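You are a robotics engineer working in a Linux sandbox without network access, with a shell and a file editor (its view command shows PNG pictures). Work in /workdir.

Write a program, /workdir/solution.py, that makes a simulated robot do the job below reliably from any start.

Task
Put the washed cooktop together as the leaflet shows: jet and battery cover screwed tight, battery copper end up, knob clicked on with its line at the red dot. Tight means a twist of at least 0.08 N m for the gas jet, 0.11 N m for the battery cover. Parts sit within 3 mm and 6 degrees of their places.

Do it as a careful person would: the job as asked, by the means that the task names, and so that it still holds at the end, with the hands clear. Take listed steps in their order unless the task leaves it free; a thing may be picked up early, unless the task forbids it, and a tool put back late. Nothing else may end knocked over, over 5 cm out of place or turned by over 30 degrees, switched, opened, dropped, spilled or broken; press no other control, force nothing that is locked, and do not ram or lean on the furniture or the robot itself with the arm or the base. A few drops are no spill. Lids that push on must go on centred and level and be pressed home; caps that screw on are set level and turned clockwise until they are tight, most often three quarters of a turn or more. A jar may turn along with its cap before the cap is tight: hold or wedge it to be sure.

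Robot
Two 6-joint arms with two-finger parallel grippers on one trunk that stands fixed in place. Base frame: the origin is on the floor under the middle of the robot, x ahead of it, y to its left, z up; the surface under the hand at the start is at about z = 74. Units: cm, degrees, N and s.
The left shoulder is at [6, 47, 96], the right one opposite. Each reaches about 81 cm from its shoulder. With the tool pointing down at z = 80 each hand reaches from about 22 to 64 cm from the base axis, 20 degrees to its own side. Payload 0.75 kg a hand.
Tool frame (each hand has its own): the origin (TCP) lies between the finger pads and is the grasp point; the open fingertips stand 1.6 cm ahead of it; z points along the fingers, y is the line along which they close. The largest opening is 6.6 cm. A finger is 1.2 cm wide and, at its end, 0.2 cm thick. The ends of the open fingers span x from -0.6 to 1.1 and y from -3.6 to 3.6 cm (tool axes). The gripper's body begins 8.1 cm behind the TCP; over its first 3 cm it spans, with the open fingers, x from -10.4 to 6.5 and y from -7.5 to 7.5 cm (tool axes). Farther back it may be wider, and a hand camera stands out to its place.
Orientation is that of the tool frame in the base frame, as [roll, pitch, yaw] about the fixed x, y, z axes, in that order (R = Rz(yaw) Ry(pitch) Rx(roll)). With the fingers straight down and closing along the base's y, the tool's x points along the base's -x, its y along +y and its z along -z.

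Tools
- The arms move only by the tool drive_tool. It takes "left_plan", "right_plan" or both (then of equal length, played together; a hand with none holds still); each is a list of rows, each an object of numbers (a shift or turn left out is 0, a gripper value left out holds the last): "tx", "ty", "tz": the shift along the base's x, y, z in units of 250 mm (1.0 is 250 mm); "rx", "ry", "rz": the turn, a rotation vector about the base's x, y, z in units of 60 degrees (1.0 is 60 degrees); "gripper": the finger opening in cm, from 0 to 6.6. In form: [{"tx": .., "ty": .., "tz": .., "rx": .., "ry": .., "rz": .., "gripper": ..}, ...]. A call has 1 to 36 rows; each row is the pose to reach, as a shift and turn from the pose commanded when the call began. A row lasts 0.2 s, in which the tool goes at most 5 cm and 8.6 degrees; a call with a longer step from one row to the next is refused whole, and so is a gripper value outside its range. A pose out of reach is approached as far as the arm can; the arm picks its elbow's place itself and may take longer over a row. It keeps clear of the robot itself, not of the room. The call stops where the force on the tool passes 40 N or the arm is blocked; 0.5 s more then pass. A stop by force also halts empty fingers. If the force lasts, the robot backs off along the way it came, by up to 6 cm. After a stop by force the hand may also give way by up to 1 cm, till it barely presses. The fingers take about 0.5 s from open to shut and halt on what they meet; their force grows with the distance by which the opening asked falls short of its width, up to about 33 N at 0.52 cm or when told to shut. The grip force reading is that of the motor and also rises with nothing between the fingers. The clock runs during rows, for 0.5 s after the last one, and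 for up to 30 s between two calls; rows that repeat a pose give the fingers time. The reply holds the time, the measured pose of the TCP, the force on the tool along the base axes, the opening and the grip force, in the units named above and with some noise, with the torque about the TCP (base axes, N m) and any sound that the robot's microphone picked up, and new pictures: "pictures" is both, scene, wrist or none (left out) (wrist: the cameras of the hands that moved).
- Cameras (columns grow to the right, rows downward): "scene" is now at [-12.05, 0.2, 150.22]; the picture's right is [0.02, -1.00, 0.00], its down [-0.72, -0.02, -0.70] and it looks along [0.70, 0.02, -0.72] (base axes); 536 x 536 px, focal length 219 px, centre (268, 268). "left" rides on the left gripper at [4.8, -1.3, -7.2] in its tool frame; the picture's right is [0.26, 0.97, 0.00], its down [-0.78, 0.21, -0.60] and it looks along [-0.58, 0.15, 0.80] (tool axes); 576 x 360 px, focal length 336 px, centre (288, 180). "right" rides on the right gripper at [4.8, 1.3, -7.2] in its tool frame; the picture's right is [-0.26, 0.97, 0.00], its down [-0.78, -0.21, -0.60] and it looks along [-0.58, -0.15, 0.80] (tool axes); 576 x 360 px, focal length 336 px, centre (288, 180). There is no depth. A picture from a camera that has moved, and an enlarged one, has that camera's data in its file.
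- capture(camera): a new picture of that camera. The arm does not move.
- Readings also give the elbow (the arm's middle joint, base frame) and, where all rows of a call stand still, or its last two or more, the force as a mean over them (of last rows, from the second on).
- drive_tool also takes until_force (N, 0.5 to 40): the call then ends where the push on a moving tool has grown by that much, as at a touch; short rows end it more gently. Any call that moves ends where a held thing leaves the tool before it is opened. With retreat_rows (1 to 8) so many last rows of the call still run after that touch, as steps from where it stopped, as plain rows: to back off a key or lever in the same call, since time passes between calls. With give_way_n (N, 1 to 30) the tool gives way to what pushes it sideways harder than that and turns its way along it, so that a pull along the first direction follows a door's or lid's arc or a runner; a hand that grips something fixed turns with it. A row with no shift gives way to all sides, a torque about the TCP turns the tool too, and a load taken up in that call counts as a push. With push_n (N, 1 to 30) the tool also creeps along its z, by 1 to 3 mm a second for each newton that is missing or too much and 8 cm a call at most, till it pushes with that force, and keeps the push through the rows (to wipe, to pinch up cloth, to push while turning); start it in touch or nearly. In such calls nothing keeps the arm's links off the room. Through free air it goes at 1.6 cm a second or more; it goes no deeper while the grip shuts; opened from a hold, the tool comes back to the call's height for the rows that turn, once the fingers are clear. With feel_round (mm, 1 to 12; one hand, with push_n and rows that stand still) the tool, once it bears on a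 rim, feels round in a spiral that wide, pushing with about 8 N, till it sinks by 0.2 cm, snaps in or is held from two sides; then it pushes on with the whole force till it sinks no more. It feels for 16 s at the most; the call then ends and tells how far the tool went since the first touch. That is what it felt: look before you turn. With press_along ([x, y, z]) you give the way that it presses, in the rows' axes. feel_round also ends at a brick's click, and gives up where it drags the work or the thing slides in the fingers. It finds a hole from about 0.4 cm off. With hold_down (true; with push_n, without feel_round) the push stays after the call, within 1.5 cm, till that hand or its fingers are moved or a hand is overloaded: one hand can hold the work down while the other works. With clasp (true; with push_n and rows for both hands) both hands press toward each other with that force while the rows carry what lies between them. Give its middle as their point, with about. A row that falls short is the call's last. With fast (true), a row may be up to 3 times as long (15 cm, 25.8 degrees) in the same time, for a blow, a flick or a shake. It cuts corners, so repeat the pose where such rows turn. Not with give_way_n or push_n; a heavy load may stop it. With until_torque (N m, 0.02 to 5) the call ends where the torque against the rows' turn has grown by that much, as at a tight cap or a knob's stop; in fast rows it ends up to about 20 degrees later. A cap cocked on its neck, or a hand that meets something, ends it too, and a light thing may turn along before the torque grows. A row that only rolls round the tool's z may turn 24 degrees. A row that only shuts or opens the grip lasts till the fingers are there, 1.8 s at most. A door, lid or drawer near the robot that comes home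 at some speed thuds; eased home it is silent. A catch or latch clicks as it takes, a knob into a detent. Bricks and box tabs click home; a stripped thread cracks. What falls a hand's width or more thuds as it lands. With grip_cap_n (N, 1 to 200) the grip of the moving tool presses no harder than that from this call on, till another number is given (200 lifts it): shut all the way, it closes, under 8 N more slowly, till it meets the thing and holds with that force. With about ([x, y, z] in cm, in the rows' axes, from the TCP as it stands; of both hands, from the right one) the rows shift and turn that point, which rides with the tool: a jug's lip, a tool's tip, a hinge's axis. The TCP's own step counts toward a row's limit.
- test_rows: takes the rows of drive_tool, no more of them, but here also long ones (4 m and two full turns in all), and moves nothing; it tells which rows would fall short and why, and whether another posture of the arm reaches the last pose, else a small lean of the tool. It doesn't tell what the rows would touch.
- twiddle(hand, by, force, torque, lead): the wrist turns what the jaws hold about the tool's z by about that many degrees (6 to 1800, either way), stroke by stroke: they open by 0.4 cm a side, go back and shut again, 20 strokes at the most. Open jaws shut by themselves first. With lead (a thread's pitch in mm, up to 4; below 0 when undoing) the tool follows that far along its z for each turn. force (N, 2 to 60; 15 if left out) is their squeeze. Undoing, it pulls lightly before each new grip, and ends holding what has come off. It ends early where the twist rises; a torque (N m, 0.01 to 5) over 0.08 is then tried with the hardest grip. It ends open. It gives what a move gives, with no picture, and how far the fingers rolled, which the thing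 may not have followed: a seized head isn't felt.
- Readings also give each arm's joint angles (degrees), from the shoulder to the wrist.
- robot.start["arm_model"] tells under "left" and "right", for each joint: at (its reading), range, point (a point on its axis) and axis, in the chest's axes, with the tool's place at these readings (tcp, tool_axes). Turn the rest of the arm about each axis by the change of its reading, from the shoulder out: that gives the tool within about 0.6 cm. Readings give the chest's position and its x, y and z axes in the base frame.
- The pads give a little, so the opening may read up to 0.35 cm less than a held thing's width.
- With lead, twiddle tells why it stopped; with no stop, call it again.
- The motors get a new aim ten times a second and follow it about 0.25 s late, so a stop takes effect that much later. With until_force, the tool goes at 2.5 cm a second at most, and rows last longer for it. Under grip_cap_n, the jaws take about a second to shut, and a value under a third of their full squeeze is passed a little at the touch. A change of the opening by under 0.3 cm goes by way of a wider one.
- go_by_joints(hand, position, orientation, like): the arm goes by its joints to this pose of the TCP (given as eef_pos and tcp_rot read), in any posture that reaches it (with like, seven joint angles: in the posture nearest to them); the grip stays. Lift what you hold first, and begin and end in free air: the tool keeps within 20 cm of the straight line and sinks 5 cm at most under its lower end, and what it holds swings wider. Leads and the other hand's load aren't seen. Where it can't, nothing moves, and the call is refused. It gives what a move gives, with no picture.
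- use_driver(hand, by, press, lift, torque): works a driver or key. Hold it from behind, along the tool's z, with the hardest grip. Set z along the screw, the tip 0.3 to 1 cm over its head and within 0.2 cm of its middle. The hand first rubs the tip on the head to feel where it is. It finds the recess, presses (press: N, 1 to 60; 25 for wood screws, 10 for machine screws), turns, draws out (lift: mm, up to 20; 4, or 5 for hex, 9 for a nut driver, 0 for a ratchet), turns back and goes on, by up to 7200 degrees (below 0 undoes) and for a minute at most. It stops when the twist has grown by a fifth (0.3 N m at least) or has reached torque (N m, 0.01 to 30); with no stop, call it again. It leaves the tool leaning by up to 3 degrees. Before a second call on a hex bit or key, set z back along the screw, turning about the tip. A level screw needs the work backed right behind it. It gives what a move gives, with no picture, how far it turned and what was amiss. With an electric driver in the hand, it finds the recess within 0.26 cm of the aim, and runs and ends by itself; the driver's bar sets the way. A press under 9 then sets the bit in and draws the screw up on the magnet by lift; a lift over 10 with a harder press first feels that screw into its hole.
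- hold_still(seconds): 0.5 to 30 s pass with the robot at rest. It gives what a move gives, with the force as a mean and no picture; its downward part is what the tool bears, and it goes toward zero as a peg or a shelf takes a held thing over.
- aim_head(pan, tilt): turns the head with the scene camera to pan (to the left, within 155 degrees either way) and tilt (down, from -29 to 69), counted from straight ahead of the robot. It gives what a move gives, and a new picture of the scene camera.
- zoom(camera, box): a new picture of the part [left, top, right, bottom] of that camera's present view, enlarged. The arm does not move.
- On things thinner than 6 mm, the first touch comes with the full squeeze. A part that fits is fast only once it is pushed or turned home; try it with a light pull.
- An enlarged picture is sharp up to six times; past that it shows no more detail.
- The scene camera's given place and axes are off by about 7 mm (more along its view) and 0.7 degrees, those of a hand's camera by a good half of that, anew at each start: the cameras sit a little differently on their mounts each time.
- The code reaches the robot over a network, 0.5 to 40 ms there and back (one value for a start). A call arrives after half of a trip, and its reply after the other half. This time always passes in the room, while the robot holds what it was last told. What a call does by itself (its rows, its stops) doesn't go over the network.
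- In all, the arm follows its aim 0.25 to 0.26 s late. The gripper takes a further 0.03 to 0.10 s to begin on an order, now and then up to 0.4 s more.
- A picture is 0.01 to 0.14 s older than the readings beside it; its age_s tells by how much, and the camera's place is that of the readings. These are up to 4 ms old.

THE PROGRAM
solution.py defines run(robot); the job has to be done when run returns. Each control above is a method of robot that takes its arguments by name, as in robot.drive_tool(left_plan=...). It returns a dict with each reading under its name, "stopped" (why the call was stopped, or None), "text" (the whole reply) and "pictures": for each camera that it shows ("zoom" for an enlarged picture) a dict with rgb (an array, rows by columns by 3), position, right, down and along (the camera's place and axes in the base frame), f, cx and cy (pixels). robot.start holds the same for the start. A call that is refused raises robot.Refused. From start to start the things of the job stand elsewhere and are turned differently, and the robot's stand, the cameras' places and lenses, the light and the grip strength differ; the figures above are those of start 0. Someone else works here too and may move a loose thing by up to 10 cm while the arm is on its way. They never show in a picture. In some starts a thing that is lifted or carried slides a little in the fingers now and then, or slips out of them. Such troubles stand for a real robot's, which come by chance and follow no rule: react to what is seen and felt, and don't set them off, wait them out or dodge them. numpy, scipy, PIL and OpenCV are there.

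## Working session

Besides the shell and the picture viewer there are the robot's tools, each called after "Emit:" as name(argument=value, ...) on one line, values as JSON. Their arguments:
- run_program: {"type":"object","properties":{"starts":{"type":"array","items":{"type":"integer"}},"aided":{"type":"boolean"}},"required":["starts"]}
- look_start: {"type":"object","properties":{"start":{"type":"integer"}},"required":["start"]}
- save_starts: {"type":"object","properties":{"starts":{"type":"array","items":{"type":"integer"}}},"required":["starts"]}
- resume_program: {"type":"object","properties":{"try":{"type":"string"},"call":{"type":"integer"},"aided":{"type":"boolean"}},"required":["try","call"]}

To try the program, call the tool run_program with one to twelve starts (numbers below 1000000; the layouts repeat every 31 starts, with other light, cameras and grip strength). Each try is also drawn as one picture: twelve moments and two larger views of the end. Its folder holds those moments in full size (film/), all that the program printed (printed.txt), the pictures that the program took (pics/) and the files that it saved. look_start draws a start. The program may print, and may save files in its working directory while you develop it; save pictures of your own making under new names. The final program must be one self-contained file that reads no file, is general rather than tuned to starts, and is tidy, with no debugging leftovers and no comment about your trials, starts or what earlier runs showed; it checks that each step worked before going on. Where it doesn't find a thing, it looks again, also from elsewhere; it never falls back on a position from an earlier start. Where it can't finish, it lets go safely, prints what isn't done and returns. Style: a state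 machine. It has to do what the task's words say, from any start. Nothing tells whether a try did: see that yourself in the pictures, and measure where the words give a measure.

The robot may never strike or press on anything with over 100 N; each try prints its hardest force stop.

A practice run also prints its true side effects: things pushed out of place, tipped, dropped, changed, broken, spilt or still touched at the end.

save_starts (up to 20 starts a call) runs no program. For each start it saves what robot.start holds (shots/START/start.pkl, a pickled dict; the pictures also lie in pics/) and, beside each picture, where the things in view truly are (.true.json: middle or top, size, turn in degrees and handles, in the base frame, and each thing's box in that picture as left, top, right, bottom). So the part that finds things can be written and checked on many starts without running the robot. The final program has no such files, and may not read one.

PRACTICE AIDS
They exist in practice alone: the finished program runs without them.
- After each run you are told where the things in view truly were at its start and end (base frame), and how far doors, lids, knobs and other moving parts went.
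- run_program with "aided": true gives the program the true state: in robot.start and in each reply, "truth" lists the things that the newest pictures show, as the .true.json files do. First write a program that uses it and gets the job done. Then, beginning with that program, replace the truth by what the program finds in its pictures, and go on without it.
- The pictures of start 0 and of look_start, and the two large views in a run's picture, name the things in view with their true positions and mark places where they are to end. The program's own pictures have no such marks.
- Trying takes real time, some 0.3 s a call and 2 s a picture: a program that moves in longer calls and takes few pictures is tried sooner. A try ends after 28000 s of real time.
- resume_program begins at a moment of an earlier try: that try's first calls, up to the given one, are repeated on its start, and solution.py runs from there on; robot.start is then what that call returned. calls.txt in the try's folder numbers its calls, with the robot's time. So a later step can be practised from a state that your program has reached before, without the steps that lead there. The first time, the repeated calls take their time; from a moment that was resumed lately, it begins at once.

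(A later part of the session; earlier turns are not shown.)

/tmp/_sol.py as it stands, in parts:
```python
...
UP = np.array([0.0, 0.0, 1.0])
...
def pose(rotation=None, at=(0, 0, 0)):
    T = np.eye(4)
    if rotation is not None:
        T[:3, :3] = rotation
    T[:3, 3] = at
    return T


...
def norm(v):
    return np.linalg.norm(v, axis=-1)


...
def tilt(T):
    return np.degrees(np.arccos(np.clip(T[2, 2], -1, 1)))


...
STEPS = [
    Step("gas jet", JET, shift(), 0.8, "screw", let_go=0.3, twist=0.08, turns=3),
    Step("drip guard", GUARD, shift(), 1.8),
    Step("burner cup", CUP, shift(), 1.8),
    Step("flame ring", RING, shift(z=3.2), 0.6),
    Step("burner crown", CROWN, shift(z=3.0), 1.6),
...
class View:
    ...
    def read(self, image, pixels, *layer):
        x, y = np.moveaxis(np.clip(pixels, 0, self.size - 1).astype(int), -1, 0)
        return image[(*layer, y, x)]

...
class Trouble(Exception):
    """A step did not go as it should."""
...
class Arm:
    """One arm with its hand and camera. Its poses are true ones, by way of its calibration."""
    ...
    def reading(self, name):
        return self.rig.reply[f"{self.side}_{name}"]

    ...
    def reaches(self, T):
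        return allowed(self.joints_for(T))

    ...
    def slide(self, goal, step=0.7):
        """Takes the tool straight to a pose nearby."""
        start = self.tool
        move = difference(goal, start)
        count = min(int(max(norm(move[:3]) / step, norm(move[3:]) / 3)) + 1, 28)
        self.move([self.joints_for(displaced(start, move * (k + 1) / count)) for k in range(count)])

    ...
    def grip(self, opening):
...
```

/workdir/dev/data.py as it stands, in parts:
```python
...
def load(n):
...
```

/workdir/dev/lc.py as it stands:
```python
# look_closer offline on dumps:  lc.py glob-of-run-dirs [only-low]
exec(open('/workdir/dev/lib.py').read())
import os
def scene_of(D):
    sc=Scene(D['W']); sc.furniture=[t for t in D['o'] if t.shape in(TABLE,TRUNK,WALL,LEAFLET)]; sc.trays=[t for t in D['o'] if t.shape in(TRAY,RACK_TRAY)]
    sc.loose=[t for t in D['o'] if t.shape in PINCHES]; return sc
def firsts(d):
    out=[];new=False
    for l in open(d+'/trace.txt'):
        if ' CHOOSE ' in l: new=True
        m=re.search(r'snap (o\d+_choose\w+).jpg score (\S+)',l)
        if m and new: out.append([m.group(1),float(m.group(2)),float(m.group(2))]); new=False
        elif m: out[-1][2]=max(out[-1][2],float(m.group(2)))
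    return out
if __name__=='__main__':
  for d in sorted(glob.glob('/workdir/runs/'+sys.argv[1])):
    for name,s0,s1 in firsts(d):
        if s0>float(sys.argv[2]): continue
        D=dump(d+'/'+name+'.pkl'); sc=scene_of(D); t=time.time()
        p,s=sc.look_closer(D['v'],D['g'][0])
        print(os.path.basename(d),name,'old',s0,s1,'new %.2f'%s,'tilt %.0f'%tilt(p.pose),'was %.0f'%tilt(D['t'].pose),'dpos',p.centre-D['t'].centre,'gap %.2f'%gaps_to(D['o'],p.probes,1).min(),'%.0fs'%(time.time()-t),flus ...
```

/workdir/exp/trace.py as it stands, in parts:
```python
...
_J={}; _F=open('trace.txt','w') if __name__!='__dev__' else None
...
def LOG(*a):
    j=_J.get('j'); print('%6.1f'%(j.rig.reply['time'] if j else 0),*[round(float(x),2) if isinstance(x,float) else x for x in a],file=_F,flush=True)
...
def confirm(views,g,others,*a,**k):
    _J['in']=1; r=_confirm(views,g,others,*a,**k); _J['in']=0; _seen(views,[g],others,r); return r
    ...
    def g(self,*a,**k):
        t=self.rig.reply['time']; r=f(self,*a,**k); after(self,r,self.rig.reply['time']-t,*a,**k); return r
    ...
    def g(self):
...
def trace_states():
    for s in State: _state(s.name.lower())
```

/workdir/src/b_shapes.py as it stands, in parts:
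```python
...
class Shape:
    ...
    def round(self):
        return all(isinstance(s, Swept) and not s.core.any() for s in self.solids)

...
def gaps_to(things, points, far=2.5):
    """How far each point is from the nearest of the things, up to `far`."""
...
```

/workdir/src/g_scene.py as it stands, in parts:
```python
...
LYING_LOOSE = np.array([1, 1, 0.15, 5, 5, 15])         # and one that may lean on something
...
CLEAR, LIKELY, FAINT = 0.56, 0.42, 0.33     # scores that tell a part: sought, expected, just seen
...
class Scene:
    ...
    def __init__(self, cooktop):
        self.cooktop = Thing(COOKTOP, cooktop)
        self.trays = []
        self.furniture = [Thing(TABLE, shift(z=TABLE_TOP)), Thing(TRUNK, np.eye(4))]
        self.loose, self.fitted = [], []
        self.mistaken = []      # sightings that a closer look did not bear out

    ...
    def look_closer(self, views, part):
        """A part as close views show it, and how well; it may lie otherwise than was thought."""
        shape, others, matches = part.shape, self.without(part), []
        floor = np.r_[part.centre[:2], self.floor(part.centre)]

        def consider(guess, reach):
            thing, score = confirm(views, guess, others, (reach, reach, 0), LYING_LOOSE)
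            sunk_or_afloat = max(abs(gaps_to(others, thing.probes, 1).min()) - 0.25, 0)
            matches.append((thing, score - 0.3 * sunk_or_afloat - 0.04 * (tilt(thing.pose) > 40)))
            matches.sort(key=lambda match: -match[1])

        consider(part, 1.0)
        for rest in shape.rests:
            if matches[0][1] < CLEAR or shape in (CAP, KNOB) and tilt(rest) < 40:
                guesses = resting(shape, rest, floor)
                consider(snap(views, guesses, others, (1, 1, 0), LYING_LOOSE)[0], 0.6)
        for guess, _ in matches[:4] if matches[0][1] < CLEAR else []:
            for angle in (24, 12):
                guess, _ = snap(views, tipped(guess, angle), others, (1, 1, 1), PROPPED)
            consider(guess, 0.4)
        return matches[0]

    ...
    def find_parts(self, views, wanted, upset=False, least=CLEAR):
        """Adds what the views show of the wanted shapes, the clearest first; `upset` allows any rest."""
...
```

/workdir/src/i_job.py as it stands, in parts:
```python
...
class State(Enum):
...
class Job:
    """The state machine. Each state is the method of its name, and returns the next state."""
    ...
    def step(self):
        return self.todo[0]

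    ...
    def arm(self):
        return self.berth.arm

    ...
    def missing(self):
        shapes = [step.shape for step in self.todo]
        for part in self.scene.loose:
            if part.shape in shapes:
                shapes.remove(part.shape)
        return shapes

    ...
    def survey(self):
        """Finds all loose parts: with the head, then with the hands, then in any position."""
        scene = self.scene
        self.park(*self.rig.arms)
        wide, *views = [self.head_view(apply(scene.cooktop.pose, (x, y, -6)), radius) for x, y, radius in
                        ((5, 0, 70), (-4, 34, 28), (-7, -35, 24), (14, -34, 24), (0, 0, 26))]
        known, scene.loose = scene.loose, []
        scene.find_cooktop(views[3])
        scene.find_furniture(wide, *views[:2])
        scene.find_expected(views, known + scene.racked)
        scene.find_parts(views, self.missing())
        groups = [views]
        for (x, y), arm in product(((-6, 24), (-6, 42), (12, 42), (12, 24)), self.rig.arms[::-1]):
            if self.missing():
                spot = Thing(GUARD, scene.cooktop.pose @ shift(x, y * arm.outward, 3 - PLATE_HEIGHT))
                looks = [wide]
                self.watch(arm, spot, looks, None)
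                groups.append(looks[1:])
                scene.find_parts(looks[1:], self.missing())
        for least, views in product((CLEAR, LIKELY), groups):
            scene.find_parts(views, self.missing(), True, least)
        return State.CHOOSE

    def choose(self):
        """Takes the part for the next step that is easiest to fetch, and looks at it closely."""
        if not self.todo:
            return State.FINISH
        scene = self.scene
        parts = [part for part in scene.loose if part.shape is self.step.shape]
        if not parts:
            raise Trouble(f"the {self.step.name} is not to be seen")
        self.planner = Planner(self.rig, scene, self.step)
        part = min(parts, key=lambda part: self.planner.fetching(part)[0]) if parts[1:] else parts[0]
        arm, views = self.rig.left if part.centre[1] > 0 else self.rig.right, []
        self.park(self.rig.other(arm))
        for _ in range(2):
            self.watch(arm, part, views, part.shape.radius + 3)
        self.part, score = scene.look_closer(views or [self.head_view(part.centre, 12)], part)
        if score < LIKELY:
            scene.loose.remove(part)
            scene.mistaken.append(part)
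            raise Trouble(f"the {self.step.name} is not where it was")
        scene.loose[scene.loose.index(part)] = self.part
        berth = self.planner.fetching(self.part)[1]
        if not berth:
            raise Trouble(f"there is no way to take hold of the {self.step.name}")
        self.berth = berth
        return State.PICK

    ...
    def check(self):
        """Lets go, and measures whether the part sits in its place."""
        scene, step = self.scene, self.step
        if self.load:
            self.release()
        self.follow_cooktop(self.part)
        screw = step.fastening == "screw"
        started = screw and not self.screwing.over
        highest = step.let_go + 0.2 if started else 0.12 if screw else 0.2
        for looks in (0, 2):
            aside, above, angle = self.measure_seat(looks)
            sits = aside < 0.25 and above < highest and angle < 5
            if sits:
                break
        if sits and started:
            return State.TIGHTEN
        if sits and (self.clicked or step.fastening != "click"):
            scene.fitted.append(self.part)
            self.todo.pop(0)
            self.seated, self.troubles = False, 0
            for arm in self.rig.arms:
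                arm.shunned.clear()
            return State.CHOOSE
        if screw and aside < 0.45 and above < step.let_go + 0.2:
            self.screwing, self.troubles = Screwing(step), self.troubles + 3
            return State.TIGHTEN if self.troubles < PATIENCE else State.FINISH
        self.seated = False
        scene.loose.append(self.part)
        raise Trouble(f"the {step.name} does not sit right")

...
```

```bash
cd /workdir && cat > /tmp/e3.py <<'EOF'
exec(open('/workdir/dev/ed.py').read())
sub('src/g_scene.py',
 ('''        def consider(guess, reach):
            thing, score = confirm(views, guess, others, (reach, reach, 0), LYING_LOOSE)
            sunk_or_afloat = max(abs(gaps_to(others, thing.probes, 1).min()) - 0.25, 0)
            matches.append((thing, score - 0.3 * sunk_or_afloat - 0.04 * (tilt(thing.pose) > 40)))
''','''        def consider(guess, reach, unusual=False):
            thing, score = confirm(views, guess, others, (reach, reach, 0), LYING_LOOSE)
            sunk_or_afloat = max(abs(gaps_to(others, thing.probes, 1).min()) - 0.25, 0)
            doubt = 0.3 * sunk_or_afloat + 0.04 * (unusual or tilt(thing.pose) > 40)
            matches.append((thing, score - doubt))
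'''),
 ('consider(guess, 0.4)','consider(guess, 0.4, unusual=True)'),
 ('self.mistaken = []      # sightings that','self.mistaken = []      # the latest sightings that'))
sub('src/i_job.py',
 ('''        groups = [views]
''',''),
 ('''                groups.append(looks[1:])
                scene.find_parts(looks[1:], self.missing())
        for least, views in product((CLEAR, LIKELY), groups):
            scene.find_parts(views, self.missing(), True, least)
''','''                scene.find_parts(looks[1:], self.missing())
                views += looks[1:]
        scene.find_parts(views, self.missing(), True, LIKELY)
'''),
 ('scene.mistaken.append(part)','scene.mistaken = scene.mistaken[-2:] + [part]'),
 ('''            self.seated, self.troubles = False, 0
''','''            self.seated, self.troubles, scene.mistaken = False, 0, []
'''))
EOF
python3 /tmp/e3.py && cat > exp/drops.py <<'EOF'

import glob as _glob
_J['dump']=1
_SUB={'A':slice(6,11),'B':slice(11,14),'C':slice(0,6)}
_PLAN=dict(__PLAN__)
_run0=run
def run(robot):
    n=None
    for f in _glob.glob('/workdir/shots/*/start.pkl'):
        s=_pickle.load(open(f,'rb'))
        if norm(np.array(s['left_eef_pos'])-robot.start['left_eef_pos'])+norm(np.array(s['right_eef_pos'])-robot.start['right_eef_pos'])<.1: n=int(f.split('/')[-2])
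    sub=_PLAN.get(n,'B'); STEPS[:]=STEPS[_SUB[sub]]; _J['rng']=np.random.default_rng(n or 0); _J['drops']={}; _J['most']=2 if sub=='B' else 1
    print('subset',n,sub); _run0(robot)
_pick=Job.pick
def pick(self):
    r=_pick(self); k=_J['drops'].get(self.step.name,0)
    if k<_J['most']:
        _J['drops'][self.step.name]=k+1; g=_J['rng']; arm=self.arm
        d=np.r_[g.uniform(-1.5,1.5,2),g.uniform(0,2.5)]
        if arm.reaches(pose(at=d)@arm.tool): arm.slide(pose(at=d)@arm.tool)
        LOG('DROP',self.step.name,d); arm.grip(min(self.berth.hold.opening+.5,6.6)); arm.grip(0)
        raise Trouble('test drop')
    return r
Job.pick=pick
_finish=Job.finish
def finish(self):
    _finish(self)
    if self.todo:
        LOG('GAVE UP',self.step.name); print('gave up',self.step.name); self.todo.pop(0); self.troubles=0; self.seated=False; self.scene.mistaken=[]
        if self.todo: return State.SURVEY
Job.finish=finish
_survey=Job.survey
def survey(self):
    r=_survey(self); t=self.rig.reply.get('truth') or []; t=t if isinstance(t,list) else t.get('things',[])
    LOG('  TRUTH',[(x['name'][:14],np.round(x['centre'],1).tolist(),int(x.get('tilt',0))) for x in t if 'centre' in x and x.get('tilt',0)>3]); return r
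Job.survey=survey
_rel=Arm.relax
def _relax(s):
    a=s.reading('ft_torque')[2]; _rel(s); LOG('  relax',float(a),'->',float(s.reading('ft_torque')[2]),'limit',_J['j'].screwing.limit)
Arm.relax=_relax
trace_states()
EOF
sed "s/__PLAN__/{0:'A',3:'A',7:'A',2:'B',5:'B',9:'B',16:'C',20:'C'}/" exp/drops.py > /tmp/drops.py && ./build.sh exp/trace.py /tmp/drops.py && python3 dev/lint.py | tail -5
```

```text
2332 solution.py
undefined set()
unused ['align', 'check', 'choose', 'click', 'hand_over', 'insert', 'put_down', 'recover', 'start_thread', 'tighten']
self attrs missing set()
```

Emit:
run_program(starts=[0,3,7,2,5,9,16,20], aided=true)

```text
start 0: the program ran to its end; ended at 1135 s after 538 calls; force stops 0; side effects: none; picture: runs/026_start0/film.png
truly, at the start (base frame, cm): single-burner cooktop middle [43.1, -1.6, 78.3], turned -91.0 degrees; drip guard middle [45.6, 34.5, 75.2], turned -90.0 degrees; burner cup middle [30.0, 16.5, 76.3], turned 104.0 degrees; flame ring middle [40.2, 21.4, 75.1], turned 156.0 degrees; burner crown middle [27.9, 26.6, 75.9], turned -22.0 degrees; burner cap middle [47.6, -25.3, 75.4], turned -48.0 degrees; pan support finger middle [29.1, -25.1, 78.6], turned -90.0 degrees; pan support finger middle [35.1, -25.2, 78.6], turned -90.0 degrees; pan support finger middle [41.1, -25.2, 78.6], turned -90.0 degrees; pan support finger middle [29.1, -38.1, 78.6], turned -90.0 degrees; pan support finger middle [35.1, -38.1, 78.6], turned -90.0 degrees; igniter battery middle [39.6, -44.3, 76.9], turned -166.0 degrees; gas jet middle [45.4, -43.9, 75.4], turned 144.0 degrees; battery cover middle [48.9, 48.2, 75.3], turned -178.0 degrees; gas knob middle [48.3, -33.1, 75.8], turned -31.0 degrees; cream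 parts tray middle [39.6, -32.0, 75.7], turned -90.0 degrees
truly, at the end (base frame, cm): single-burner cooktop middle [43.1, -1.6, 78.3], turned -91.0 degrees; drip guard middle [45.6, 34.5, 75.2], turned -90.0 degrees; burner cup middle [30.0, 16.5, 76.3], turned 104.0 degrees; flame ring middle [40.2, 21.4, 75.1], turned 156.0 degrees; burner crown middle [27.9, 26.6, 75.9], turned -22.0 degrees; burner cap middle [47.6, -25.3, 75.4], turned -48.0 degrees; pan support finger middle [52.6, -1.7, 84.9], turned -1.0 degrees; pan support finger middle [47.9, 5.0, 84.9], turned 71.0 degrees; pan support finger middle [40.2, -23.5, 76.8], turned -145.0 degrees; pan support finger middle [27.6, -35.9, 74.9], turned -68.0 degrees; pan support finger middle [47.8, -8.4, 85.0], turned -74.0 degrees; igniter battery middle [39.6, -44.3, 76.9], turned -167.0 degrees; gas jet middle [45.4, -43.9, 75.4], turned 144.0 degrees; battery cover middle [48.9, 48.2, 75.3], turned -178.0 degrees; gas knob middle [48.3, -33.1, 75.8], turned -31.0 degrees; cream parts tray middle [39.6, -32.0, 75.7], turned -90.0 degrees
subset 0 A
pick: test drop
pick: test drop
pick: test drop
choose: there is no way to take hold of the pan support 3
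choose: there is no way to take hold of the pan support 3
choose: there is no way to take hold of the pan support 3
choose: there is no way to take hold of the pan support 3
choose: there is no way to take hold of the pan support 3
choose: there is no way to take hold of the pan support 3
choose: there is no way to take hold of the pan support 3
choose: there is no way to take hold of the pan support 3
choose: there is no way to take hold of the pan support 3
gave up pan support 3
choose: there is no way to take hold of the pan support 4
choose: there is no way to take hold of the pan support 4
choose: there is no way to take hold of the pan support 4
choose: there is no way to take hold of the pan support 4
choose: there is no way to take hold of the pan support 4
choose: there is no way to take hold of the pan support 4
choose: there is no way to take hold of the pan support 4
choose: there is no way to take hold of the pan support 4
choose: there is no way to take hold of the pan support 4
gave up pan support 4

start 3: the program ran to its end; ended at 2959 s after 892 calls; force stops 0; side effects: none; picture: runs/026_start3/film.png
truly, at the start (base frame, cm): single-burner cooktop middle [52.7, -1.2, 78.3], turned -88.0 degrees; drip guard middle [55.1, 35.9, 75.2], turned -32.0 degrees; burner cup middle [34.9, 50.7, 75.9], turned -103.0 degrees; flame ring middle [39.2, 28.5, 75.1], turned 59.0 degrees; burner crown middle [48.3, 16.4, 75.9], turned 98.0 degrees; burner cap middle [72.7, -32.1, 74.9], turned 104.0 degrees; pan support finger middle [39.1, -25.1, 78.6], turned -90.0 degrees; pan support finger middle [45.1, -25.1, 78.6], turned -90.0 degrees; pan support finger middle [51.1, -25.1, 78.6], turned -90.0 degrees; pan support finger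 middle [39.1, -38.1, 78.6], turned -90.0 degrees; pan support finger middle [45.1, -38.1, 78.6], turned -90.0 degrees; igniter battery middle [61.0, -52.2, 76.5], turned 58.0 degrees; gas jet middle [62.6, -43.8, 75.4], turned 59.0 degrees; battery cover middle [38.1, 20.1, 75.7], turned 34.0 degrees; gas knob middle [60.5, -37.4, 75.8], turned 53.0 degrees; cream parts tray middle [49.6, -32.0, 75.7], turned -90.0 degrees
truly, at the end (base frame, cm): single-burner cooktop middle [52.7, -1.2, 78.3], turned -88.0 degrees; drip guard middle [55.1, 35.9, 75.2], turned -32.0 degrees; burner cup middle [34.9, 50.7, 75.9], turned -103.0 degrees; flame ring middle [39.2, 28.5, 75.1], turned 59.0 degrees; burner crown middle [48.3, 16.4, 75.9], turned 98.0 degrees; burner cap middle [72.7, -32.1, 74.9], turned 104.0 degrees; pan support finger middle [37.1, -22.4, 75.1], turned -147.0 degrees; pan support finger middle [57.2, 5.5, 84.9], turned 74.0 degrees; pan support finger middle [57.6, -7.8, 85.0], turned -70.0 degrees; pan support finger middle [62.2, -1.0, 84.9], turned 2.0 degrees; pan support finger middle [42.8, -42.0, 77.9], turned -7.0 degrees; igniter battery middle [61.0, -52.2, 76.5], turned 58.0 degrees; gas jet middle [62.6, -43.8, 75.4], turned 59.0 degrees; battery cover middle [38.1, 20.1, 75.7], turned 34.0 degrees; gas knob middle [60.5, -37.4, 75.8], turned 53.0 degrees; cream parts tray middle [49.5, -32.1, 75.7], turned -90.0 degrees
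subset 3 A
pick: test drop
choose: the pan support 2 is not where it was
pick: the right arm was stopped: stopped in row 9 (right hand): the held thing left the tool; the commanded pose is now the measured one
pick: test drop
pick: test drop
choose: the pan support 3 is not where it was
choose: the pan support 3 is not where it was
pick: test drop
choose: the pan support 3 is not where it was
pick: the pan support 3 is not where it was
choose: the pan support 3 is not where it was
choose: the pan support 3 is not where it was
choose: the pan support 3 is not where it was
choose: the pan support 3 is not where it was
gave up pan support 3
choose: the pan support 4 is not where it was
choose: the pan support 4 is not where it was
choose: the pan support 4 is not where it was
choose: the pan support 4 is not where it was
choose: the pan support 4 is not where it was
choose: the pan support 4 is not where it was
choose: the pan support 4 is not where it was
choose: the pan support 4 is not where it was
choose: there is no way to take hold of the pan support 4
gave up pan support 4

start 7: the program ran to its end; ended at 1722 s after 703 calls; force stops 0; side effects: none; picture: runs/026_start7/film.png
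truly, at the start (base frame, cm): single-burner cooktop middle [50.1, -1.2, 78.3], turned -90.0 degrees; drip guard middle [55.6, 34.5, 75.2], turned -90.0 degrees; burner cup middle [49.4, 21.9, 76.3], turned -120.0 degrees; flame ring middle [58.2, 21.6, 75.1], turned 14.0 degrees; burner crown middle [43.8, 34.3, 75.9], turned 44.0 degrees; burner cap middle [69.6, -45.6, 74.9], turned 40.0 degrees; pan support finger middle [39.1, -25.1, 78.6], turned -90.0 degrees; pan support finger middle [45.1, -25.1, 78.6], turned -90.0 degrees; pan support finger middle [51.1, -25.1, 78.6], turned -90.0 degrees; pan support finger middle [39.1, -38.1, 78.6], turned -90.0 degrees; pan support finger middle [45.1, -38.1, 78.6], turned -90.0 degrees; igniter battery middle [50.8, -37.2, 76.9], turned -147.0 degrees; gas jet middle [56.1, -45.0, 75.4], turned 41.0 degrees; battery cover middle [35.6, 26.1, 75.7], turned -20.0 degrees; gas knob middle [56.6, -32.5, 75.8], turned 109.0 degrees; cream parts tray middle [49.6, -32.0, 75.7], turned -90.0 degrees
truly, at the end (base frame, cm): single-burner cooktop middle [50.1, -1.2, 78.3], turned -90.0 degrees; drip guard middle [55.6, 34.5, 75.2], turned -90.0 degrees; burner cup middle [49.4, 21.9, 76.3], turned -120.0 degrees; flame ring middle [58.2, 21.6, 75.1], turned 14.0 degrees; burner crown middle [43.8, 34.3, 75.9], turned 44.0 degrees; burner cap middle [69.6, -45.6, 74.9], turned 40.0 degrees; pan support finger middle [47.0, 2.9, 84.9], turned 144.0 degrees; pan support finger middle [39.6, -26.6, 74.9], turned -34.0 degrees; pan support finger middle [54.8, -7.8, 84.9], turned -72.0 degrees; pan support finger middle [59.7, -1.2, 84.9], turned 0.0 degrees; pan support finger middle [54.8, 5.4, 84.9], turned 72.0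 degrees; igniter battery middle [50.7, -37.2, 76.9], turned -148.0 degrees; battery cover middle [35.6, 26.1, 75.7], turned -20.0 degrees; gas knob middle [56.5, -32.5, 75.8], turned 109.0 degrees; cream parts tray middle [49.6, -32.0, 75.7], turned -90.0 degrees; cream parts tray middle [49.6, 29.0, 74.8], turned -90.0 degrees
subset 7 A
pick: test drop
insert: the pan support 1 does not go in
pick: test drop
pick: test drop
choose: there is no way to take hold of the pan support 3
choose: the pan support 3 is not where it was
pick: test drop
choose: the pan support 4 is not where it was
pick: test drop
choose: there is no way to take hold of the pan support 4
choose: there is no way to take hold of the pan support 4
choose: there is no way to take hold of the pan support 4
choose: there is no way to take hold of the pan support 4
choose: there is no way to take hold of the pan support 4
choose: there is no way to take hold of the pan support 4
choose: there is no way to take hold of the pan support 4
gave up pan support 4

start 2: the program ran to its end; ended at 836 s after 441 calls; force stops 0; side effects: none; picture: runs/026_start2/film.png
truly, at the start (base frame, cm): single-burner cooktop middle [46.3, -1.2, 78.3], turned -88.0 degrees; drip guard middle [54.1, 32.4, 75.2], turned -172.0 degrees; burner cup middle [56.0, 50.2, 75.9], turned 50.0 degrees; flame ring middle [41.9, 18.7, 75.1], turned 46.0 degrees; burner crown middle [50.8, 19.1, 75.9], turned 40.0 degrees; burner cap middle [56.0, -30.2, 75.3], turned 66.0 degrees; pan support finger middle [33.5, -25.5, 78.6], turned -90.0 degrees; pan support finger middle [39.5, -25.5, 78.6], turned -90.0 degrees; pan support finger middle [45.5, -25.4, 78.6], turned -90.0 degrees; pan support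 finger middle [33.6, -38.5, 78.6], turned -90.0 degrees; pan support finger middle [39.6, -38.5, 78.6], turned -90.0 degrees; igniter battery middle [46.8, -45.6, 76.9], turned 73.0 degrees; gas jet middle [40.7, -51.2, 75.0], turned 89.0 degrees; battery cover middle [34.2, 19.7, 75.7], turned -143.0 degrees; gas knob middle [54.5, -37.9, 75.8], turned -172.0 degrees; cream parts tray middle [44.0, -32.3, 75.7], turned -90.0 degrees
truly, at the end (base frame, cm): single-burner cooktop middle [46.3, -1.1, 78.3], turned -89.0 degrees; drip guard middle [54.1, 32.4, 75.2], turned -172.0 degrees; burner cup middle [56.0, 50.2, 75.9], turned 50.0 degrees; flame ring middle [41.9, 18.7, 75.1], turned 46.0 degrees; burner crown middle [50.8, 19.1, 75.9], turned 40.0 degrees; burner cap middle [56.0, -30.2, 75.3], turned 66.0 degrees; pan support finger middle [33.5, -25.5, 78.6], turned -90.0 degrees; pan support finger middle [39.5, -25.5, 78.6], turned -90.0 degrees; pan support finger middle [45.5, -25.4, 78.6], turned -90.0 degrees; pan support finger middle [33.6, -38.5, 78.6], turned -90.0 degrees; pan support finger middle [39.6, -38.5, 78.6], turned -90.0 degrees; gas jet middle [40.7, -51.2, 75.0], turned 89.0 degrees; battery cover middle [34.5, 5.9, 82.2], turned -62.0 degrees; gas knob middle [35.0, -8.1, 82.2], turned -90.0 degrees; cream parts tray middle [44.0, -32.3, 75.7], turned -90.0 degrees; cream parts tray middle [46.2, 29.0, 74.8], turned -91.0 degrees
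subset 2 B
pick: test drop
pick: test drop
pick: test drop
pick: test drop
pick: test drop
pick: test drop

start 5: the program ran to its end; ended at 1377 s after 561 calls; force stops 0; side effects: none; picture: runs/026_start5/film.png
truly, at the start (base frame, cm): single-burner cooktop middle [52.8, -2.0, 78.3], turned -90.0 degrees; drip guard middle [55.0, 34.9, 75.2], turned -92.0 degrees; burner cup middle [40.9, 18.3, 76.3], turned 92.0 degrees; flame ring middle [51.1, 21.2, 75.1], turned 142.0 degrees; burner crown middle [42.8, 34.0, 75.9], turned -20.0 degrees; burner cap middle [70.5, -28.8, 74.9], turned -57.0 degrees; pan support finger middle [39.1, -25.1, 78.6], turned -90.0 degrees; pan support finger middle [45.1, -25.1, 78.6], turned -90.0 degrees; pan support finger middle [51.1, -25.1, 78.6], turned -90.0 degrees; pan support finger middle [39.1, -38.1, 78.6], turned -90.0 degrees; pan support finger middle [45.1, -38.1, 78.6], turned -90.0 degrees; igniter battery middle [38.1, -50.5, 76.5], turned -60.0 degrees; gas jet middle [56.0, -54.1, 75.0], turned 117.0 degrees; battery cover middle [36.5, 40.6, 75.7], turned -9.0 degrees; gas knob middle [58.1, -34.3, 75.8], turned 154.0 degrees; cream parts tray middle [49.6, -32.0, 75.7], turned -90.0 degrees
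truly, at the end (base frame, cm): single-burner cooktop middle [52.8, -2.0, 78.3], turned -90.0 degrees; drip guard middle [55.0, 34.9, 75.2], turned -92.0 degrees; burner cup middle [40.9, 18.3, 76.3], turned 92.0 degrees; flame ring middle [51.1, 21.2, 75.1], turned 142.0 degrees; burner crown middle [42.8, 34.0, 75.9], turned -20.0 degrees; burner cap middle [70.5, -28.8, 74.9], turned -57.0 degrees; pan support finger middle [39.1, -25.1, 78.6], turned -90.0 degrees; pan support finger middle [45.1, -25.1, 78.6], turned -90.0 degrees; pan support finger middle [51.1, -25.1, 78.6], turned -90.0 degrees; pan support finger middle [39.1, -38.1, 78.6], turned -90.0 degrees; pan support finger middle [45.1, -38.1, 78.6], turned -90.0 degrees; gas jet middle [56.0, -54.1, 75.0], turned 117.0 degrees; battery cover middle [37.4, 41.4, 75.7], turned -9.0 degrees; gas knob middle [41.4, -8.8, 82.2], turned -91.0 degrees; cream parts tray middle [49.6, -32.0, 75.7], turned -90.0 degrees; cream parts tray middle [48.8, 29.5, 74.8], turned -92.0 degrees
subset 5 B
pick: test drop
pick: test drop
pick: test drop
pick: test drop
choose: the battery cover is not where it was
choose: the battery cover is not where it was
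choose: the battery cover is not where it was
choose: the battery cover is not where it was
choose: the battery cover is not where it was
pick: test drop
choose: the battery cover is not where it was
choose: the battery cover is not where it was
pick: test drop
gave up battery cover

start 9: the program ran to its end; ended at 1011 s after 518 calls; force stops 0; side effects: none; picture: runs/026_start9/film.png
truly, at the start (base frame, cm): single-burner cooktop middle [47.5, -1.6, 78.3], turned -89.0 degrees; drip guard middle [50.6, 34.5, 75.2], turned -90.0 degrees; burner cup middle [55.4, 20.3, 76.3], turned 47.0 degrees; flame ring middle [32.3, 51.1, 74.7], turned 82.0 degrees; burner crown middle [33.0, 20.8, 75.9], turned 81.0 degrees; burner cap middle [66.1, -39.1, 74.9], turned -24.0 degrees; pan support finger middle [34.1, -25.1, 78.6], turned -90.0 degrees; pan support finger middle [40.1, -25.1, 78.6], turned -90.0 degrees; pan support finger middle [46.1, -25.1, 78.6], turned -90.0 degrees; pan support finger middle [34.1, -38.1, 78.6], turned -90.0 degrees; pan support finger middle [40.1, -38.1, 78.6], turned -90.0 degrees; igniter battery middle [44.9, -34.6, 76.9], turned -108.0 degrees; gas jet middle [62.3, -50.5, 75.0], turned -170.0 degrees; battery cover middle [39.5, 39.0, 75.7], turned 134.0 degrees; gas knob middle [50.5, -30.6, 75.8], turned 7.0 degrees; cream parts tray middle [44.6, -32.0, 75.7], turned -90.0 degrees
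truly, at the end (base frame, cm): single-burner cooktop middle [47.5, -1.6, 78.3], turned -89.0 degrees; drip guard middle [50.6, 34.5, 75.2], turned -90.0 degrees; burner cup middle [55.4, 20.3, 76.3], turned 47.0 degrees; flame ring middle [32.3, 51.1, 74.7], turned 82.0 degrees; burner crown middle [33.0, 20.8, 75.9], turned 81.0 degrees; burner cap middle [66.1, -39.1, 74.9], turned -24.0 degrees; pan support finger middle [34.1, -25.1, 78.6], turned -90.0 degrees; pan support finger middle [40.1, -25.1, 78.6], turned -90.0 degrees; pan support finger middle [46.1, -25.1, 78.6], turned -90.0 degrees; pan support finger middle [34.1, -38.1, 78.6], turned -90.0 degrees; pan support finger middle [40.1, -38.1, 78.6], turned -90.0 degrees; gas jet middle [62.3, -50.5, 75.0], turned -170.0 degrees; battery cover middle [35.5, 5.4, 82.2], turned 104.0 degrees; gas knob middle [36.2, -8.6, 82.2], turned -88.0 degrees; cream parts tray middle [44.6, -32.0, 75.7], turned -90.0 degrees; cream parts tray middle [44.6, 29.0, 74.8], turned -90.0 degrees
subset 9 B
pick: test drop
pick: test drop
pick: test drop
pick: test drop
pick: test drop
pick: test drop

start 16: the program ran to its end; ended at 1123 s after 626 calls; force stops 0; side effects: none; picture: runs/026_start16/film.png
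truly, at the start (base frame, cm): single-burner cooktop middle [52.1, -1.5, 78.3], turned -90.0 degrees; drip guard middle [48.8, 35.1, 75.2], turned 90.0 degrees; burner cup middle [44.6, 22.4, 76.3], turned 5.0 degrees; flame ring middle [61.8, 23.8, 75.1], turned -72.0 degrees; burner crown middle [50.1, 48.4, 75.5], turned 7.0 degrees; burner cap middle [63.3, -25.8, 75.3], turned 88.0 degrees; pan support finger middle [39.1, -25.1, 78.6], turned -90.0 degrees; pan support finger middle [45.1, -25.1, 78.6], turned -90.0 degrees; pan support finger middle [51.1, -25.1, 78.6], turned -90.0 degrees; pan support finger middle [39.1, -38.1, 78.6], turned -90.0 degrees; pan support finger middle [45.1, -38.1, 78.6], turned -90.0 degrees; igniter battery middle [48.9, -41.7, 76.9], turned 85.0 degrees; battery cover middle [35.2, 47.1, 75.3], turned 86.0 degrees; gas knob middle [56.4, -31.5, 75.8], turned -29.0 degrees; cream parts tray middle [49.6, -32.0, 75.7], turned -90.0 degrees; cream parts tray middle [49.6, 29.0, 74.8], turned -90.0 degrees
truly, at the end (base frame, cm): single-burner cooktop middle [52.1, -1.5, 78.3], turned -90.0 degrees; drip guard middle [54.5, -1.4, 81.6], turned 95.0 degrees; burner cup middle [54.5, -1.5, 82.7], turned -98.0 degrees; flame ring middle [54.6, -1.5, 84.7], turned -125.0 degrees; burner crown middle [54.6, -1.5, 85.3], turned -102.0 degrees; burner cap middle [54.7, -1.5, 87.0], turned -49.0 degrees; pan support finger middle [38.0, -25.2, 78.6], turned -89.0 degrees; pan support finger middle [44.0, -25.2, 78.6], turned -89.0 degrees; pan support finger middle [50.0, -25.1, 78.6], turned -89.0 degrees; pan support finger middle [38.1, -38.2, 78.6], turned -89.0 degrees; pan support finger middle [44.1, -38.2, 78.6],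 turned -89.0 degrees; igniter battery middle [47.9, -41.7, 76.9], turned 85.0 degrees; battery cover middle [35.2, 47.1, 75.3], turned 86.0 degrees; gas knob middle [55.4, -30.4, 75.8], turned -44.0 degrees; cream parts tray middle [48.5, -32.0, 75.7], turned -89.0 degrees; cream parts tray middle [49.6, 29.0, 74.8], turned -90.0 degrees
subset 16 C
pick: test drop
choose: there is no way to take hold of the gas jet
choose: there is no way to take hold of the gas jet
choose: there is no way to take hold of the gas jet
choose: there is no way to take hold of the gas jet
choose: there is no way to take hold of the gas jet
choose: there is no way to take hold of the gas jet
choose: there is no way to take hold of the gas jet
choose: there is no way to take hold of the gas jet
gave up gas jet
pick: test drop
pick: test drop
pick: test drop
pick: test drop
pick: test drop

start 20: the program ran to its end; ended at 1213 s after 667 calls; force stops 0; side effects: none; picture: runs/026_start20/film.png
truly, at the start (base frame, cm): single-burner cooktop middle [44.5, -6.2, 78.3], turned -92.0 degrees; drip guard middle [50.6, 29.5, 75.2], turned -90.0 degrees; burner cup middle [34.8, 17.5, 76.3], turned -171.0 degrees; flame ring middle [45.1, 17.1, 75.1], turned 169.0 degrees; burner crown middle [54.4, 10.6, 75.9], turned 75.0 degrees; burner cap middle [73.3, -39.0, 74.9], turned 173.0 degrees; pan support finger middle [34.1, -30.1, 78.6], turned -90.0 degrees; pan support finger middle [40.1, -30.1, 78.6], turned -90.0 degrees; pan support finger middle [46.1, -30.1, 78.6], turned -90.0 degrees; pan support finger middle [34.1, -43.1, 78.6], turned -90.0 degrees; pan support finger middle [40.1, -43.1, 78.6], turned -90.0 degrees; igniter battery middle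 [56.2, -58.1, 76.5], turned -165.0 degrees; gas jet middle [50.3, -45.6, 75.4], turned 36.0 degrees; battery cover middle [39.3, 30.2, 75.7], turned -122.0 degrees; gas knob middle [54.4, -34.7, 75.8], turned 39.0 degrees; cream parts tray middle [44.6, -37.0, 75.7], turned -90.0 degrees
truly, at the end (base frame, cm): single-burner cooktop middle [44.4, -6.4, 78.3], turned -93.0 degrees; drip guard middle [46.8, -6.4, 81.6], turned 175.0 degrees; burner cup middle [46.9, -6.5, 82.7], turned -38.0 degrees; flame ring middle [46.8, -6.4, 84.7], turned -165.0 degrees; burner crown middle [47.0, -6.5, 85.3], turned 149.0 degrees; burner cap middle [47.0, -6.6, 87.0], turned -89.0 degrees; pan support finger middle [34.1, -30.1, 78.6], turned -90.0 degrees; pan support finger middle [40.1, -30.1, 78.6], turned -90.0 degrees; pan support finger middle [46.1, -30.1, 78.6], turned -90.0 degrees; pan support finger middle [34.1, -43.1, 78.6], turned -90.0 degrees; pan support finger middle [40.1, -43.1, 78.6], turned -90.0 degrees; igniter battery middle [56.2, -58.1, 76.5], turned -165.0 degrees; gas jet middle [46.9, -6.5, 81.8], turned -177.0 degrees; battery cover middle [39.3, 30.2, 75.7], turned -122.0 degrees; gas knob middle [54.4, -34.7, 75.8], turned 39.0 degrees; cream parts tray middle [44.6, -37.0, 75.7], turned -90.0 degrees
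subset 20 C
pick: test drop
pick: test drop
pick: test drop
pick: test drop
pick: test drop
pick: test drop
carry: the right arm was stopped: stopped in row 8 (right hand): the held thing left the tool; the commanded pose is now the measured one
```

```bash
cd /workdir; for s in 5 16; do echo == $s; grep -v "  reg \|   push\|  grip\|RECOVER\|  settle\|advance" runs/026_start$s/trace.txt | awk '/DROP battery cover|DROP gas jet/{f=1} f' | sed -E "s/found .*missing/found.. missing/; s/furn.*//" | cut -c1-150 | head -48; done
```

```text
== 5
1149.8 DROP battery cover [-0.2   1.42  2.24]
1152.5 TROUBLE test drop
1152.5 SURVEY battery cover
1155.4      search cover 0.36 [52.36 37.65 75.7 ]
1155.4      search cover 0.32 [ 37.47 -12.96  75.3 ]
1155.4   sought ['cover'] () got [] cpu 1.11
1164.4      search cover 0.45 [55.38 38.84 75.7 ]
1164.4   sought ['cover'] () got [] cpu 0.37
1168.8   sought ['cover'] () got [] cpu 0.3
1173.4   sought ['cover'] () got [] cpu 0.33
1177.1   sought ['cover'] () got [] cpu 0.25
1179.7   sought ['cover'] () got [] cpu 0.29
1183.0   sought ['cover'] () got [] cpu 0.2
1185.6      search cover 0.44 [ 87.25 -17.63  75.3 ]
1185.6   sought ['cover'] () got [] cpu 0.36
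1188.3      search cover 0.39 [67.86  5.19 75.3 ]
1188.3   sought ['cover'] () got [] cpu 0.27
1188.3      search cover 0.43 [57.55 29.31 75.88]
1188.3      search cover 0.4 [ 37.43 -13.01  75.48]
1188.3      search cover 0.41 [ 37.11 -12.71  75.87]
1188.3      search cover 0.45 [55.38 38.84 75.7 ]
1188.3      search cover 0.33 [52.48 29.92 75.88]
1188.3      search cover 0.38 [48.84 38.22 76.27]
1188.3      search cover 0.39 [58.96 32.92 75.88]
1188.3      search cover 0.32 [62.61 12.25 76.27]
1188.3   sought ['cover'] (True, 0.42) got ['cover'] cpu 39.92
1188.3   TRUTH []
1188.3   found.. missing [] 
1188.3   cpu 46.55
1188.3 CHOOSE battery cover
1231.0   snap o090_choose_cover.jpg score 0.16 moved [ 1.12  0.16 -0.06 -1.31 -1.75  0.  ] at [56.46 39.04 75.64] tilt 2.18
1231.0   snap o091_choose_cover.jpg score 0.14 moved [ 0.01 -0.02  0.   -0.2   0.04  0.  ] at [55.49 39.46 75.66] tilt 4.06
1231.0   snap o092_choose_cover.jpg score 0.15 moved [-0.01  0.01 -0.02 -0.48 -0.14  0.01] at [56.61 39.07 75.59] tilt 178.2
1231.0   snap o093_choose_cover.jpg score 0.16 moved [ 0.02  0.03  0.01  1.13 -1.03  2.2 ] at [56.44 38.94 75.76] tilt 93.92
1231.0   snap o094_choose_cover.jpg score 0.16 moved [-0.01 -0.01  0.02  0.34 -0.22  0.33] at [55.9  39.87 76.3 ] tilt 134.37
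1231.0   snap o095_choose_cover.jpg score 0.32 moved [-0.    0.   -0.   -0.06 -0.02  0.04] at [58.89 37.3  76.14] tilt 32.91
1231.0   snap o096_choose_cover.jpg score 0.22 moved [-0.01  0.01 -0.01  0.12  0.32 -0.2 ] at [56.61 40.2  75.7 ] tilt 31.79
1231.0   snap o097_choose_cover.jpg score 0.2 moved [-0.01  0.    0.   -0.2  -0.39 -0.04] at [57.66 39.99 74.86] tilt 167.53
1231.0   snap o098_choose_cover.jpg score 0.2 moved [-0.04  0.1   0.    0.91 -0.47  2.52] at [56.99 38.47 75.77] tilt 88.13
1231.0 TROUBLE the battery cover is not where it was
1231.0 SURVEY battery cover
1240.7      search cover 0.35 [58.57 29.91 75.7 ]
1240.7      search cover 0.33 [ 37.6  -13.03  75.3 ]
1240.7      search cover 0.34 [ 37.62 -12.87  75.3 ]
1240.7   sought ['cover'] () got [] cpu 0.79
1249.0   sought ['cover'] () got [] cpu 0.23
1253.2   sought ['cover'] () got [] cpu 0.2
1257.8   sought ['cover'] () got [] cpu 0.23
== 16
 169.8 DROP gas jet [ 0.2  -0.21  0.24]
 172.1 TROUBLE test drop
 172.1 SURVEY gas jet
 176.2      search jet 0.5 [ 56.33 -49.89  75.02]
 176.2      search jet 0.47 [ 56.25 -49.87  75.02]
 176.2   sought ['jet'] () got [] cpu 0.8
 185.4   sought ['jet'] () got [] cpu 0.02
 189.6   sought ['jet'] () got [] cpu 0.02
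 191.9      search jet 0.43 [ 56.28 -49.8   75.02]
 191.9   sought ['jet'] () got [] cpu 0.4
 195.8   sought ['jet'] () got [] cpu 0.2
 199.1   sought ['jet'] () got [] cpu 0.03
 202.1   sought ['jet'] () got [] cpu 0.3
 204.9   sought ['jet'] () got [] cpu 0.03
 207.3   sought ['jet'] () got [] cpu 0.25
 207.3      search jet 0.68 [ 56.4  -49.6   74.91]
 207.3      search jet 0.69 [ 56.42 -49.6   74.91]
 207.3      search jet 0.65 [ 56.41 -49.53  74.89]
 207.3   sought ['jet'] (True, 0.42) got ['jet'] cpu 24.65
 207.3   TRUTH [('burner cap', [63.3, -25.8, 75.3], 5)]
 207.3   found.. missing [] 
 207.3   cpu 31.38
 207.3 CHOOSE gas jet
 243.8   snap o003_choose_jet.jpg score 0.43 moved [-0.02  0.08  0.01  0.37  2.46  0.5 ] at [ 56.36 -49.51  74.91] tilt 155.87
 243.8   snap o004_choose_jet.jpg score 0.29 moved [ 0.01  0.    0.01 -0.27 -1.51  0.03] at [ 56.33 -49.77  75.14] tilt 1.85
 243.8   snap o005_choose_jet.jpg score 0.68 moved [-0.   -0.   -0.   -0.01 -0.    0.02] at [ 56.4  -49.57  74.87] tilt 90.18
 243.8   cpu 8.29
 243.8 PICK gas jet q2=81 right str0 pinch0 lean2 az14 cost0.9
 256.2   snap o006_pick_jet.jpg score 0.64 moved [-0.    0.03 -0.01 -0.02 -0.01  0.4 ] at [ 56.39 -49.54  74.87] tilt 90.2
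 268.1 CARRY gas jet
 268.1 PUT_DOWN gas jet
 278.8   snap o007_put_down_jet.jpg score 0.66 moved [-0.01 -0.04 -0.02 -1.07  0.    0.31] at [ 56.51 -33.67  78.12] tilt 88.83
 291.8 CHOOSE gas jet
 298.2   snap o008_choose_jet.jpg score 0.19 moved [ 0.03 -0.03 -0.04 -2.81  0.   -1.98] at [ 56.81 -33.71  75.23] tilt 87.1
 298.2   snap o009_choose_jet.jpg score 0.3 moved [ 0.04  0.    0.02  0.81 -1.61  0.04] at [ 56.79 -33.82  75.51] tilt 4.02
 298.2   snap o010_choose_jet.jpg score 0.38 moved [ 0.    0.02 -0.08 -0.9  -4.27 -0.85] at [ 57.02 -33.74  75.28] tilt 81.73
 298.2   snap o011_choose_jet.jpg score 0.67 moved [ 0.01  0.01 -0.03 -1.36  0.19 -0.11] at [ 56.75 -34.15  75.33] tilt 145.67
 298.2 TROUBLE there is no way to take hold of the gas jet
 298.2 SURVEY gas jet
 307.7   TRUTH [('burner cap', [63.3, -25.8, 75.3], 4), ('gas jet', [56.6, -34.0, 75.4], 146)]
 307.7   found.. missing [] 
 307.7 CHOOSE gas jet
 320.2   snap o012_choose_jet.jpg score 0.71 moved [-0.05  0.01  0.01  0.15 -0.14  0.09] at [ 56.77 -34.15  75.33] tilt 145.85
 320.2 TROUBLE there is no way to take hold of the gas jet
 320.2 SURVEY gas jet
 327.6   TRUTH [('burner cap', [63.3, -25.8, 75.3], 4), ('gas jet', [56.6, -34.0, 75.4], 146)]
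 327.6   found.. missing [] 
 327.6 CHOOSE gas jet
```

```bash
cd /workdir && for s in 20 2 9; do echo == $s; grep "relax\|swing\|STOP" runs/026_start$s/trace.txt | sed -E 's/off \[.*\] tq/tq/; s/ F \[.*//; s/stopped in row//' | cut -c1-70 | tail -14; done; grep -B12 -A3 "held thing" runs/026_start20/trace.txt | cut -c1-150 | head -30
```

```text
== 20
 370.5   swing -110.17 tq [0.35 0.07 0.08]
 380.2   relax -0.09 -> -0.07 limit 0.15
 386.4   swing -110.19 tq [0.37 0.08 0.09]
 398.2   relax 0.01 -> -0.12 limit 0.15
 405.2   swing -110.09 tq [0.14 0.13 0.06]
 417.0   relax -0.07 -> 0.14 limit 0.15
 422.4   swing -110.48 tq [ 0.38 -0.15  0.12]
 433.8   relax -0.05 -> -0.08 limit 0.15
 441.1   STOP  19 (right hand): the torque grew by the amount asked; t
 441.1   swing -84.04 tq [-0.15  0.06 -0.19]
 452.2   relax -0.13 -> -0.12 limit 0.15
 454.4   STOP  7 (right hand): the torque grew by the amount asked; th
 454.4   swing -21.78 tq [ 0.11 -0.17 -0.22]
1119.8   STOP  8 (right hand): the held thing left the tool; the comma
== 2
 725.9   relax -0.03 -> 0.0 limit 0.2
 731.6   swing -119.91 tq [-0.14 -0.44  0.01]
 742.6   relax 0.03 -> 0.0 limit 0.2
 748.4   swing -120.4 tq [-0.18 -0.42 -0.04]
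 759.0   relax 0.06 -> -0.08 limit 0.2
 764.7   swing -120.35 tq [-0.12 -0.4   0.02]
 775.9   relax 0.02 -> 0.06 limit 0.2
 781.7   swing -120.31 tq [-0.25 -0.52  0.01]
 793.0   relax -0.06 -> -0.07 limit 0.2
 798.8   STOP  25 (left hand): the torque grew by the amount asked; th
 798.8   swing -111.67 tq [ 0.02  0.26 -0.09]
 810.6   relax 0.01 -> 0.0 limit 0.2
 811.6   STOP  3 (left hand): the torque grew by the amount asked; the
 811.6   swing -1.91 tq [-0.26  0.04 -0.19]
== 9
 908.1   relax 0.07 -> 0.02 limit 0.2
 913.9   swing -120.3 tq [-0.4  -0.58  0.08]
 926.0   relax -0.05 -> 0.03 limit 0.2
 931.7   swing -119.99 tq [-0.14 -0.32  0.03]
 942.7   relax 0.01 -> 0.01 limit 0.2
 948.5   swing -120.09 tq [-0.09 -0.49  0.04]
 959.7   relax 0.0 -> -0.02 limit 0.2
 965.5   swing -119.06 tq [-0.29 -0.58  0.23]
 976.4   relax 0.0 -> 0.04 limit 0.2
 977.6   STOP  3 (left hand): the torque grew by the amount asked; the
 977.6   swing -5.51 tq [-0.3  -0.15 -0.13]
 985.1   relax 0.05 -> 0.04 limit 0.2
 986.1   STOP  3 (left hand): the torque grew by the amount asked; the
 986.1   swing -2.75 tq [-0.28 -0.18 -0.23]
1103.6   snap o057_pick_cap.jpg score 0.75 moved [ 0.06  0.   -0.01 -0.49 -0.03 -0.16] at [ 74.31 -37.53  75.08] tilt 25.55
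1106.7    push [-0.01 -0.01 -0.3  -0.48  0.07 -0.47] h -8.42 F [-13  -4   6] lag [ 0.89 -0.4 ]
1107.6    push [ 0.06 -0.   -0.22 -0.47 -0.07 -0.4 ] h -8.68 F [-14  -5   6] lag [ 0.8  -0.22]
1108.5    push [ 0.02  0.04 -0.29 -0.49 -0.21 -0.74] h -8.86 F [-12  -4   6] lag [ 0.95 -0.34]
1109.5    push [-0.03 -0.01 -0.32 -0.73  0.01 -0.78] h -9.29 F [-14  -4   6] lag [ 0.92 -0.58]
1110.4    push [ 0.05 -0.   -0.11 -0.71  0.07 -0.78] h -9.29 F [-9 -2  4] lag [ 0.9  -0.48]
1111.4    push [-0.06  0.02 -0.26 -0.34  0.24 -1.3 ] h -9.56 F [-15  -5   6] lag [ 0.86 -0.32]
1112.3    push [-0.03 -0.05 -0.18 -0.78  0.24 -1.02] h -9.84 F [-14  -5   7] lag [ 0.91 -0.77]
1113.3    push [ 0.08  0.05 -0.12 -0.58  0.32 -0.87] h -9.9 F [-15  -4   7] lag [ 0.92 -0.73]
1113.3   advance left 0.05 dt 7.6
1114.9   grip right 0 -> 3.64 26.1 
1117.0 CARRY burner cap
1119.8   STOP stopped in row 8 (right hand): the held thing left the tool; the commanded pose is now the measured one
1119.8 TROUBLE the right arm was stopped: stopped in row 8 (right hand): the held thing left the tool; the commanded pose is now the measured one
1119.8 RECOVER burner cap
1119.8 SURVEY burner cap
1124.8      search cap 0.5 [38.76 30.56 75.42]
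```

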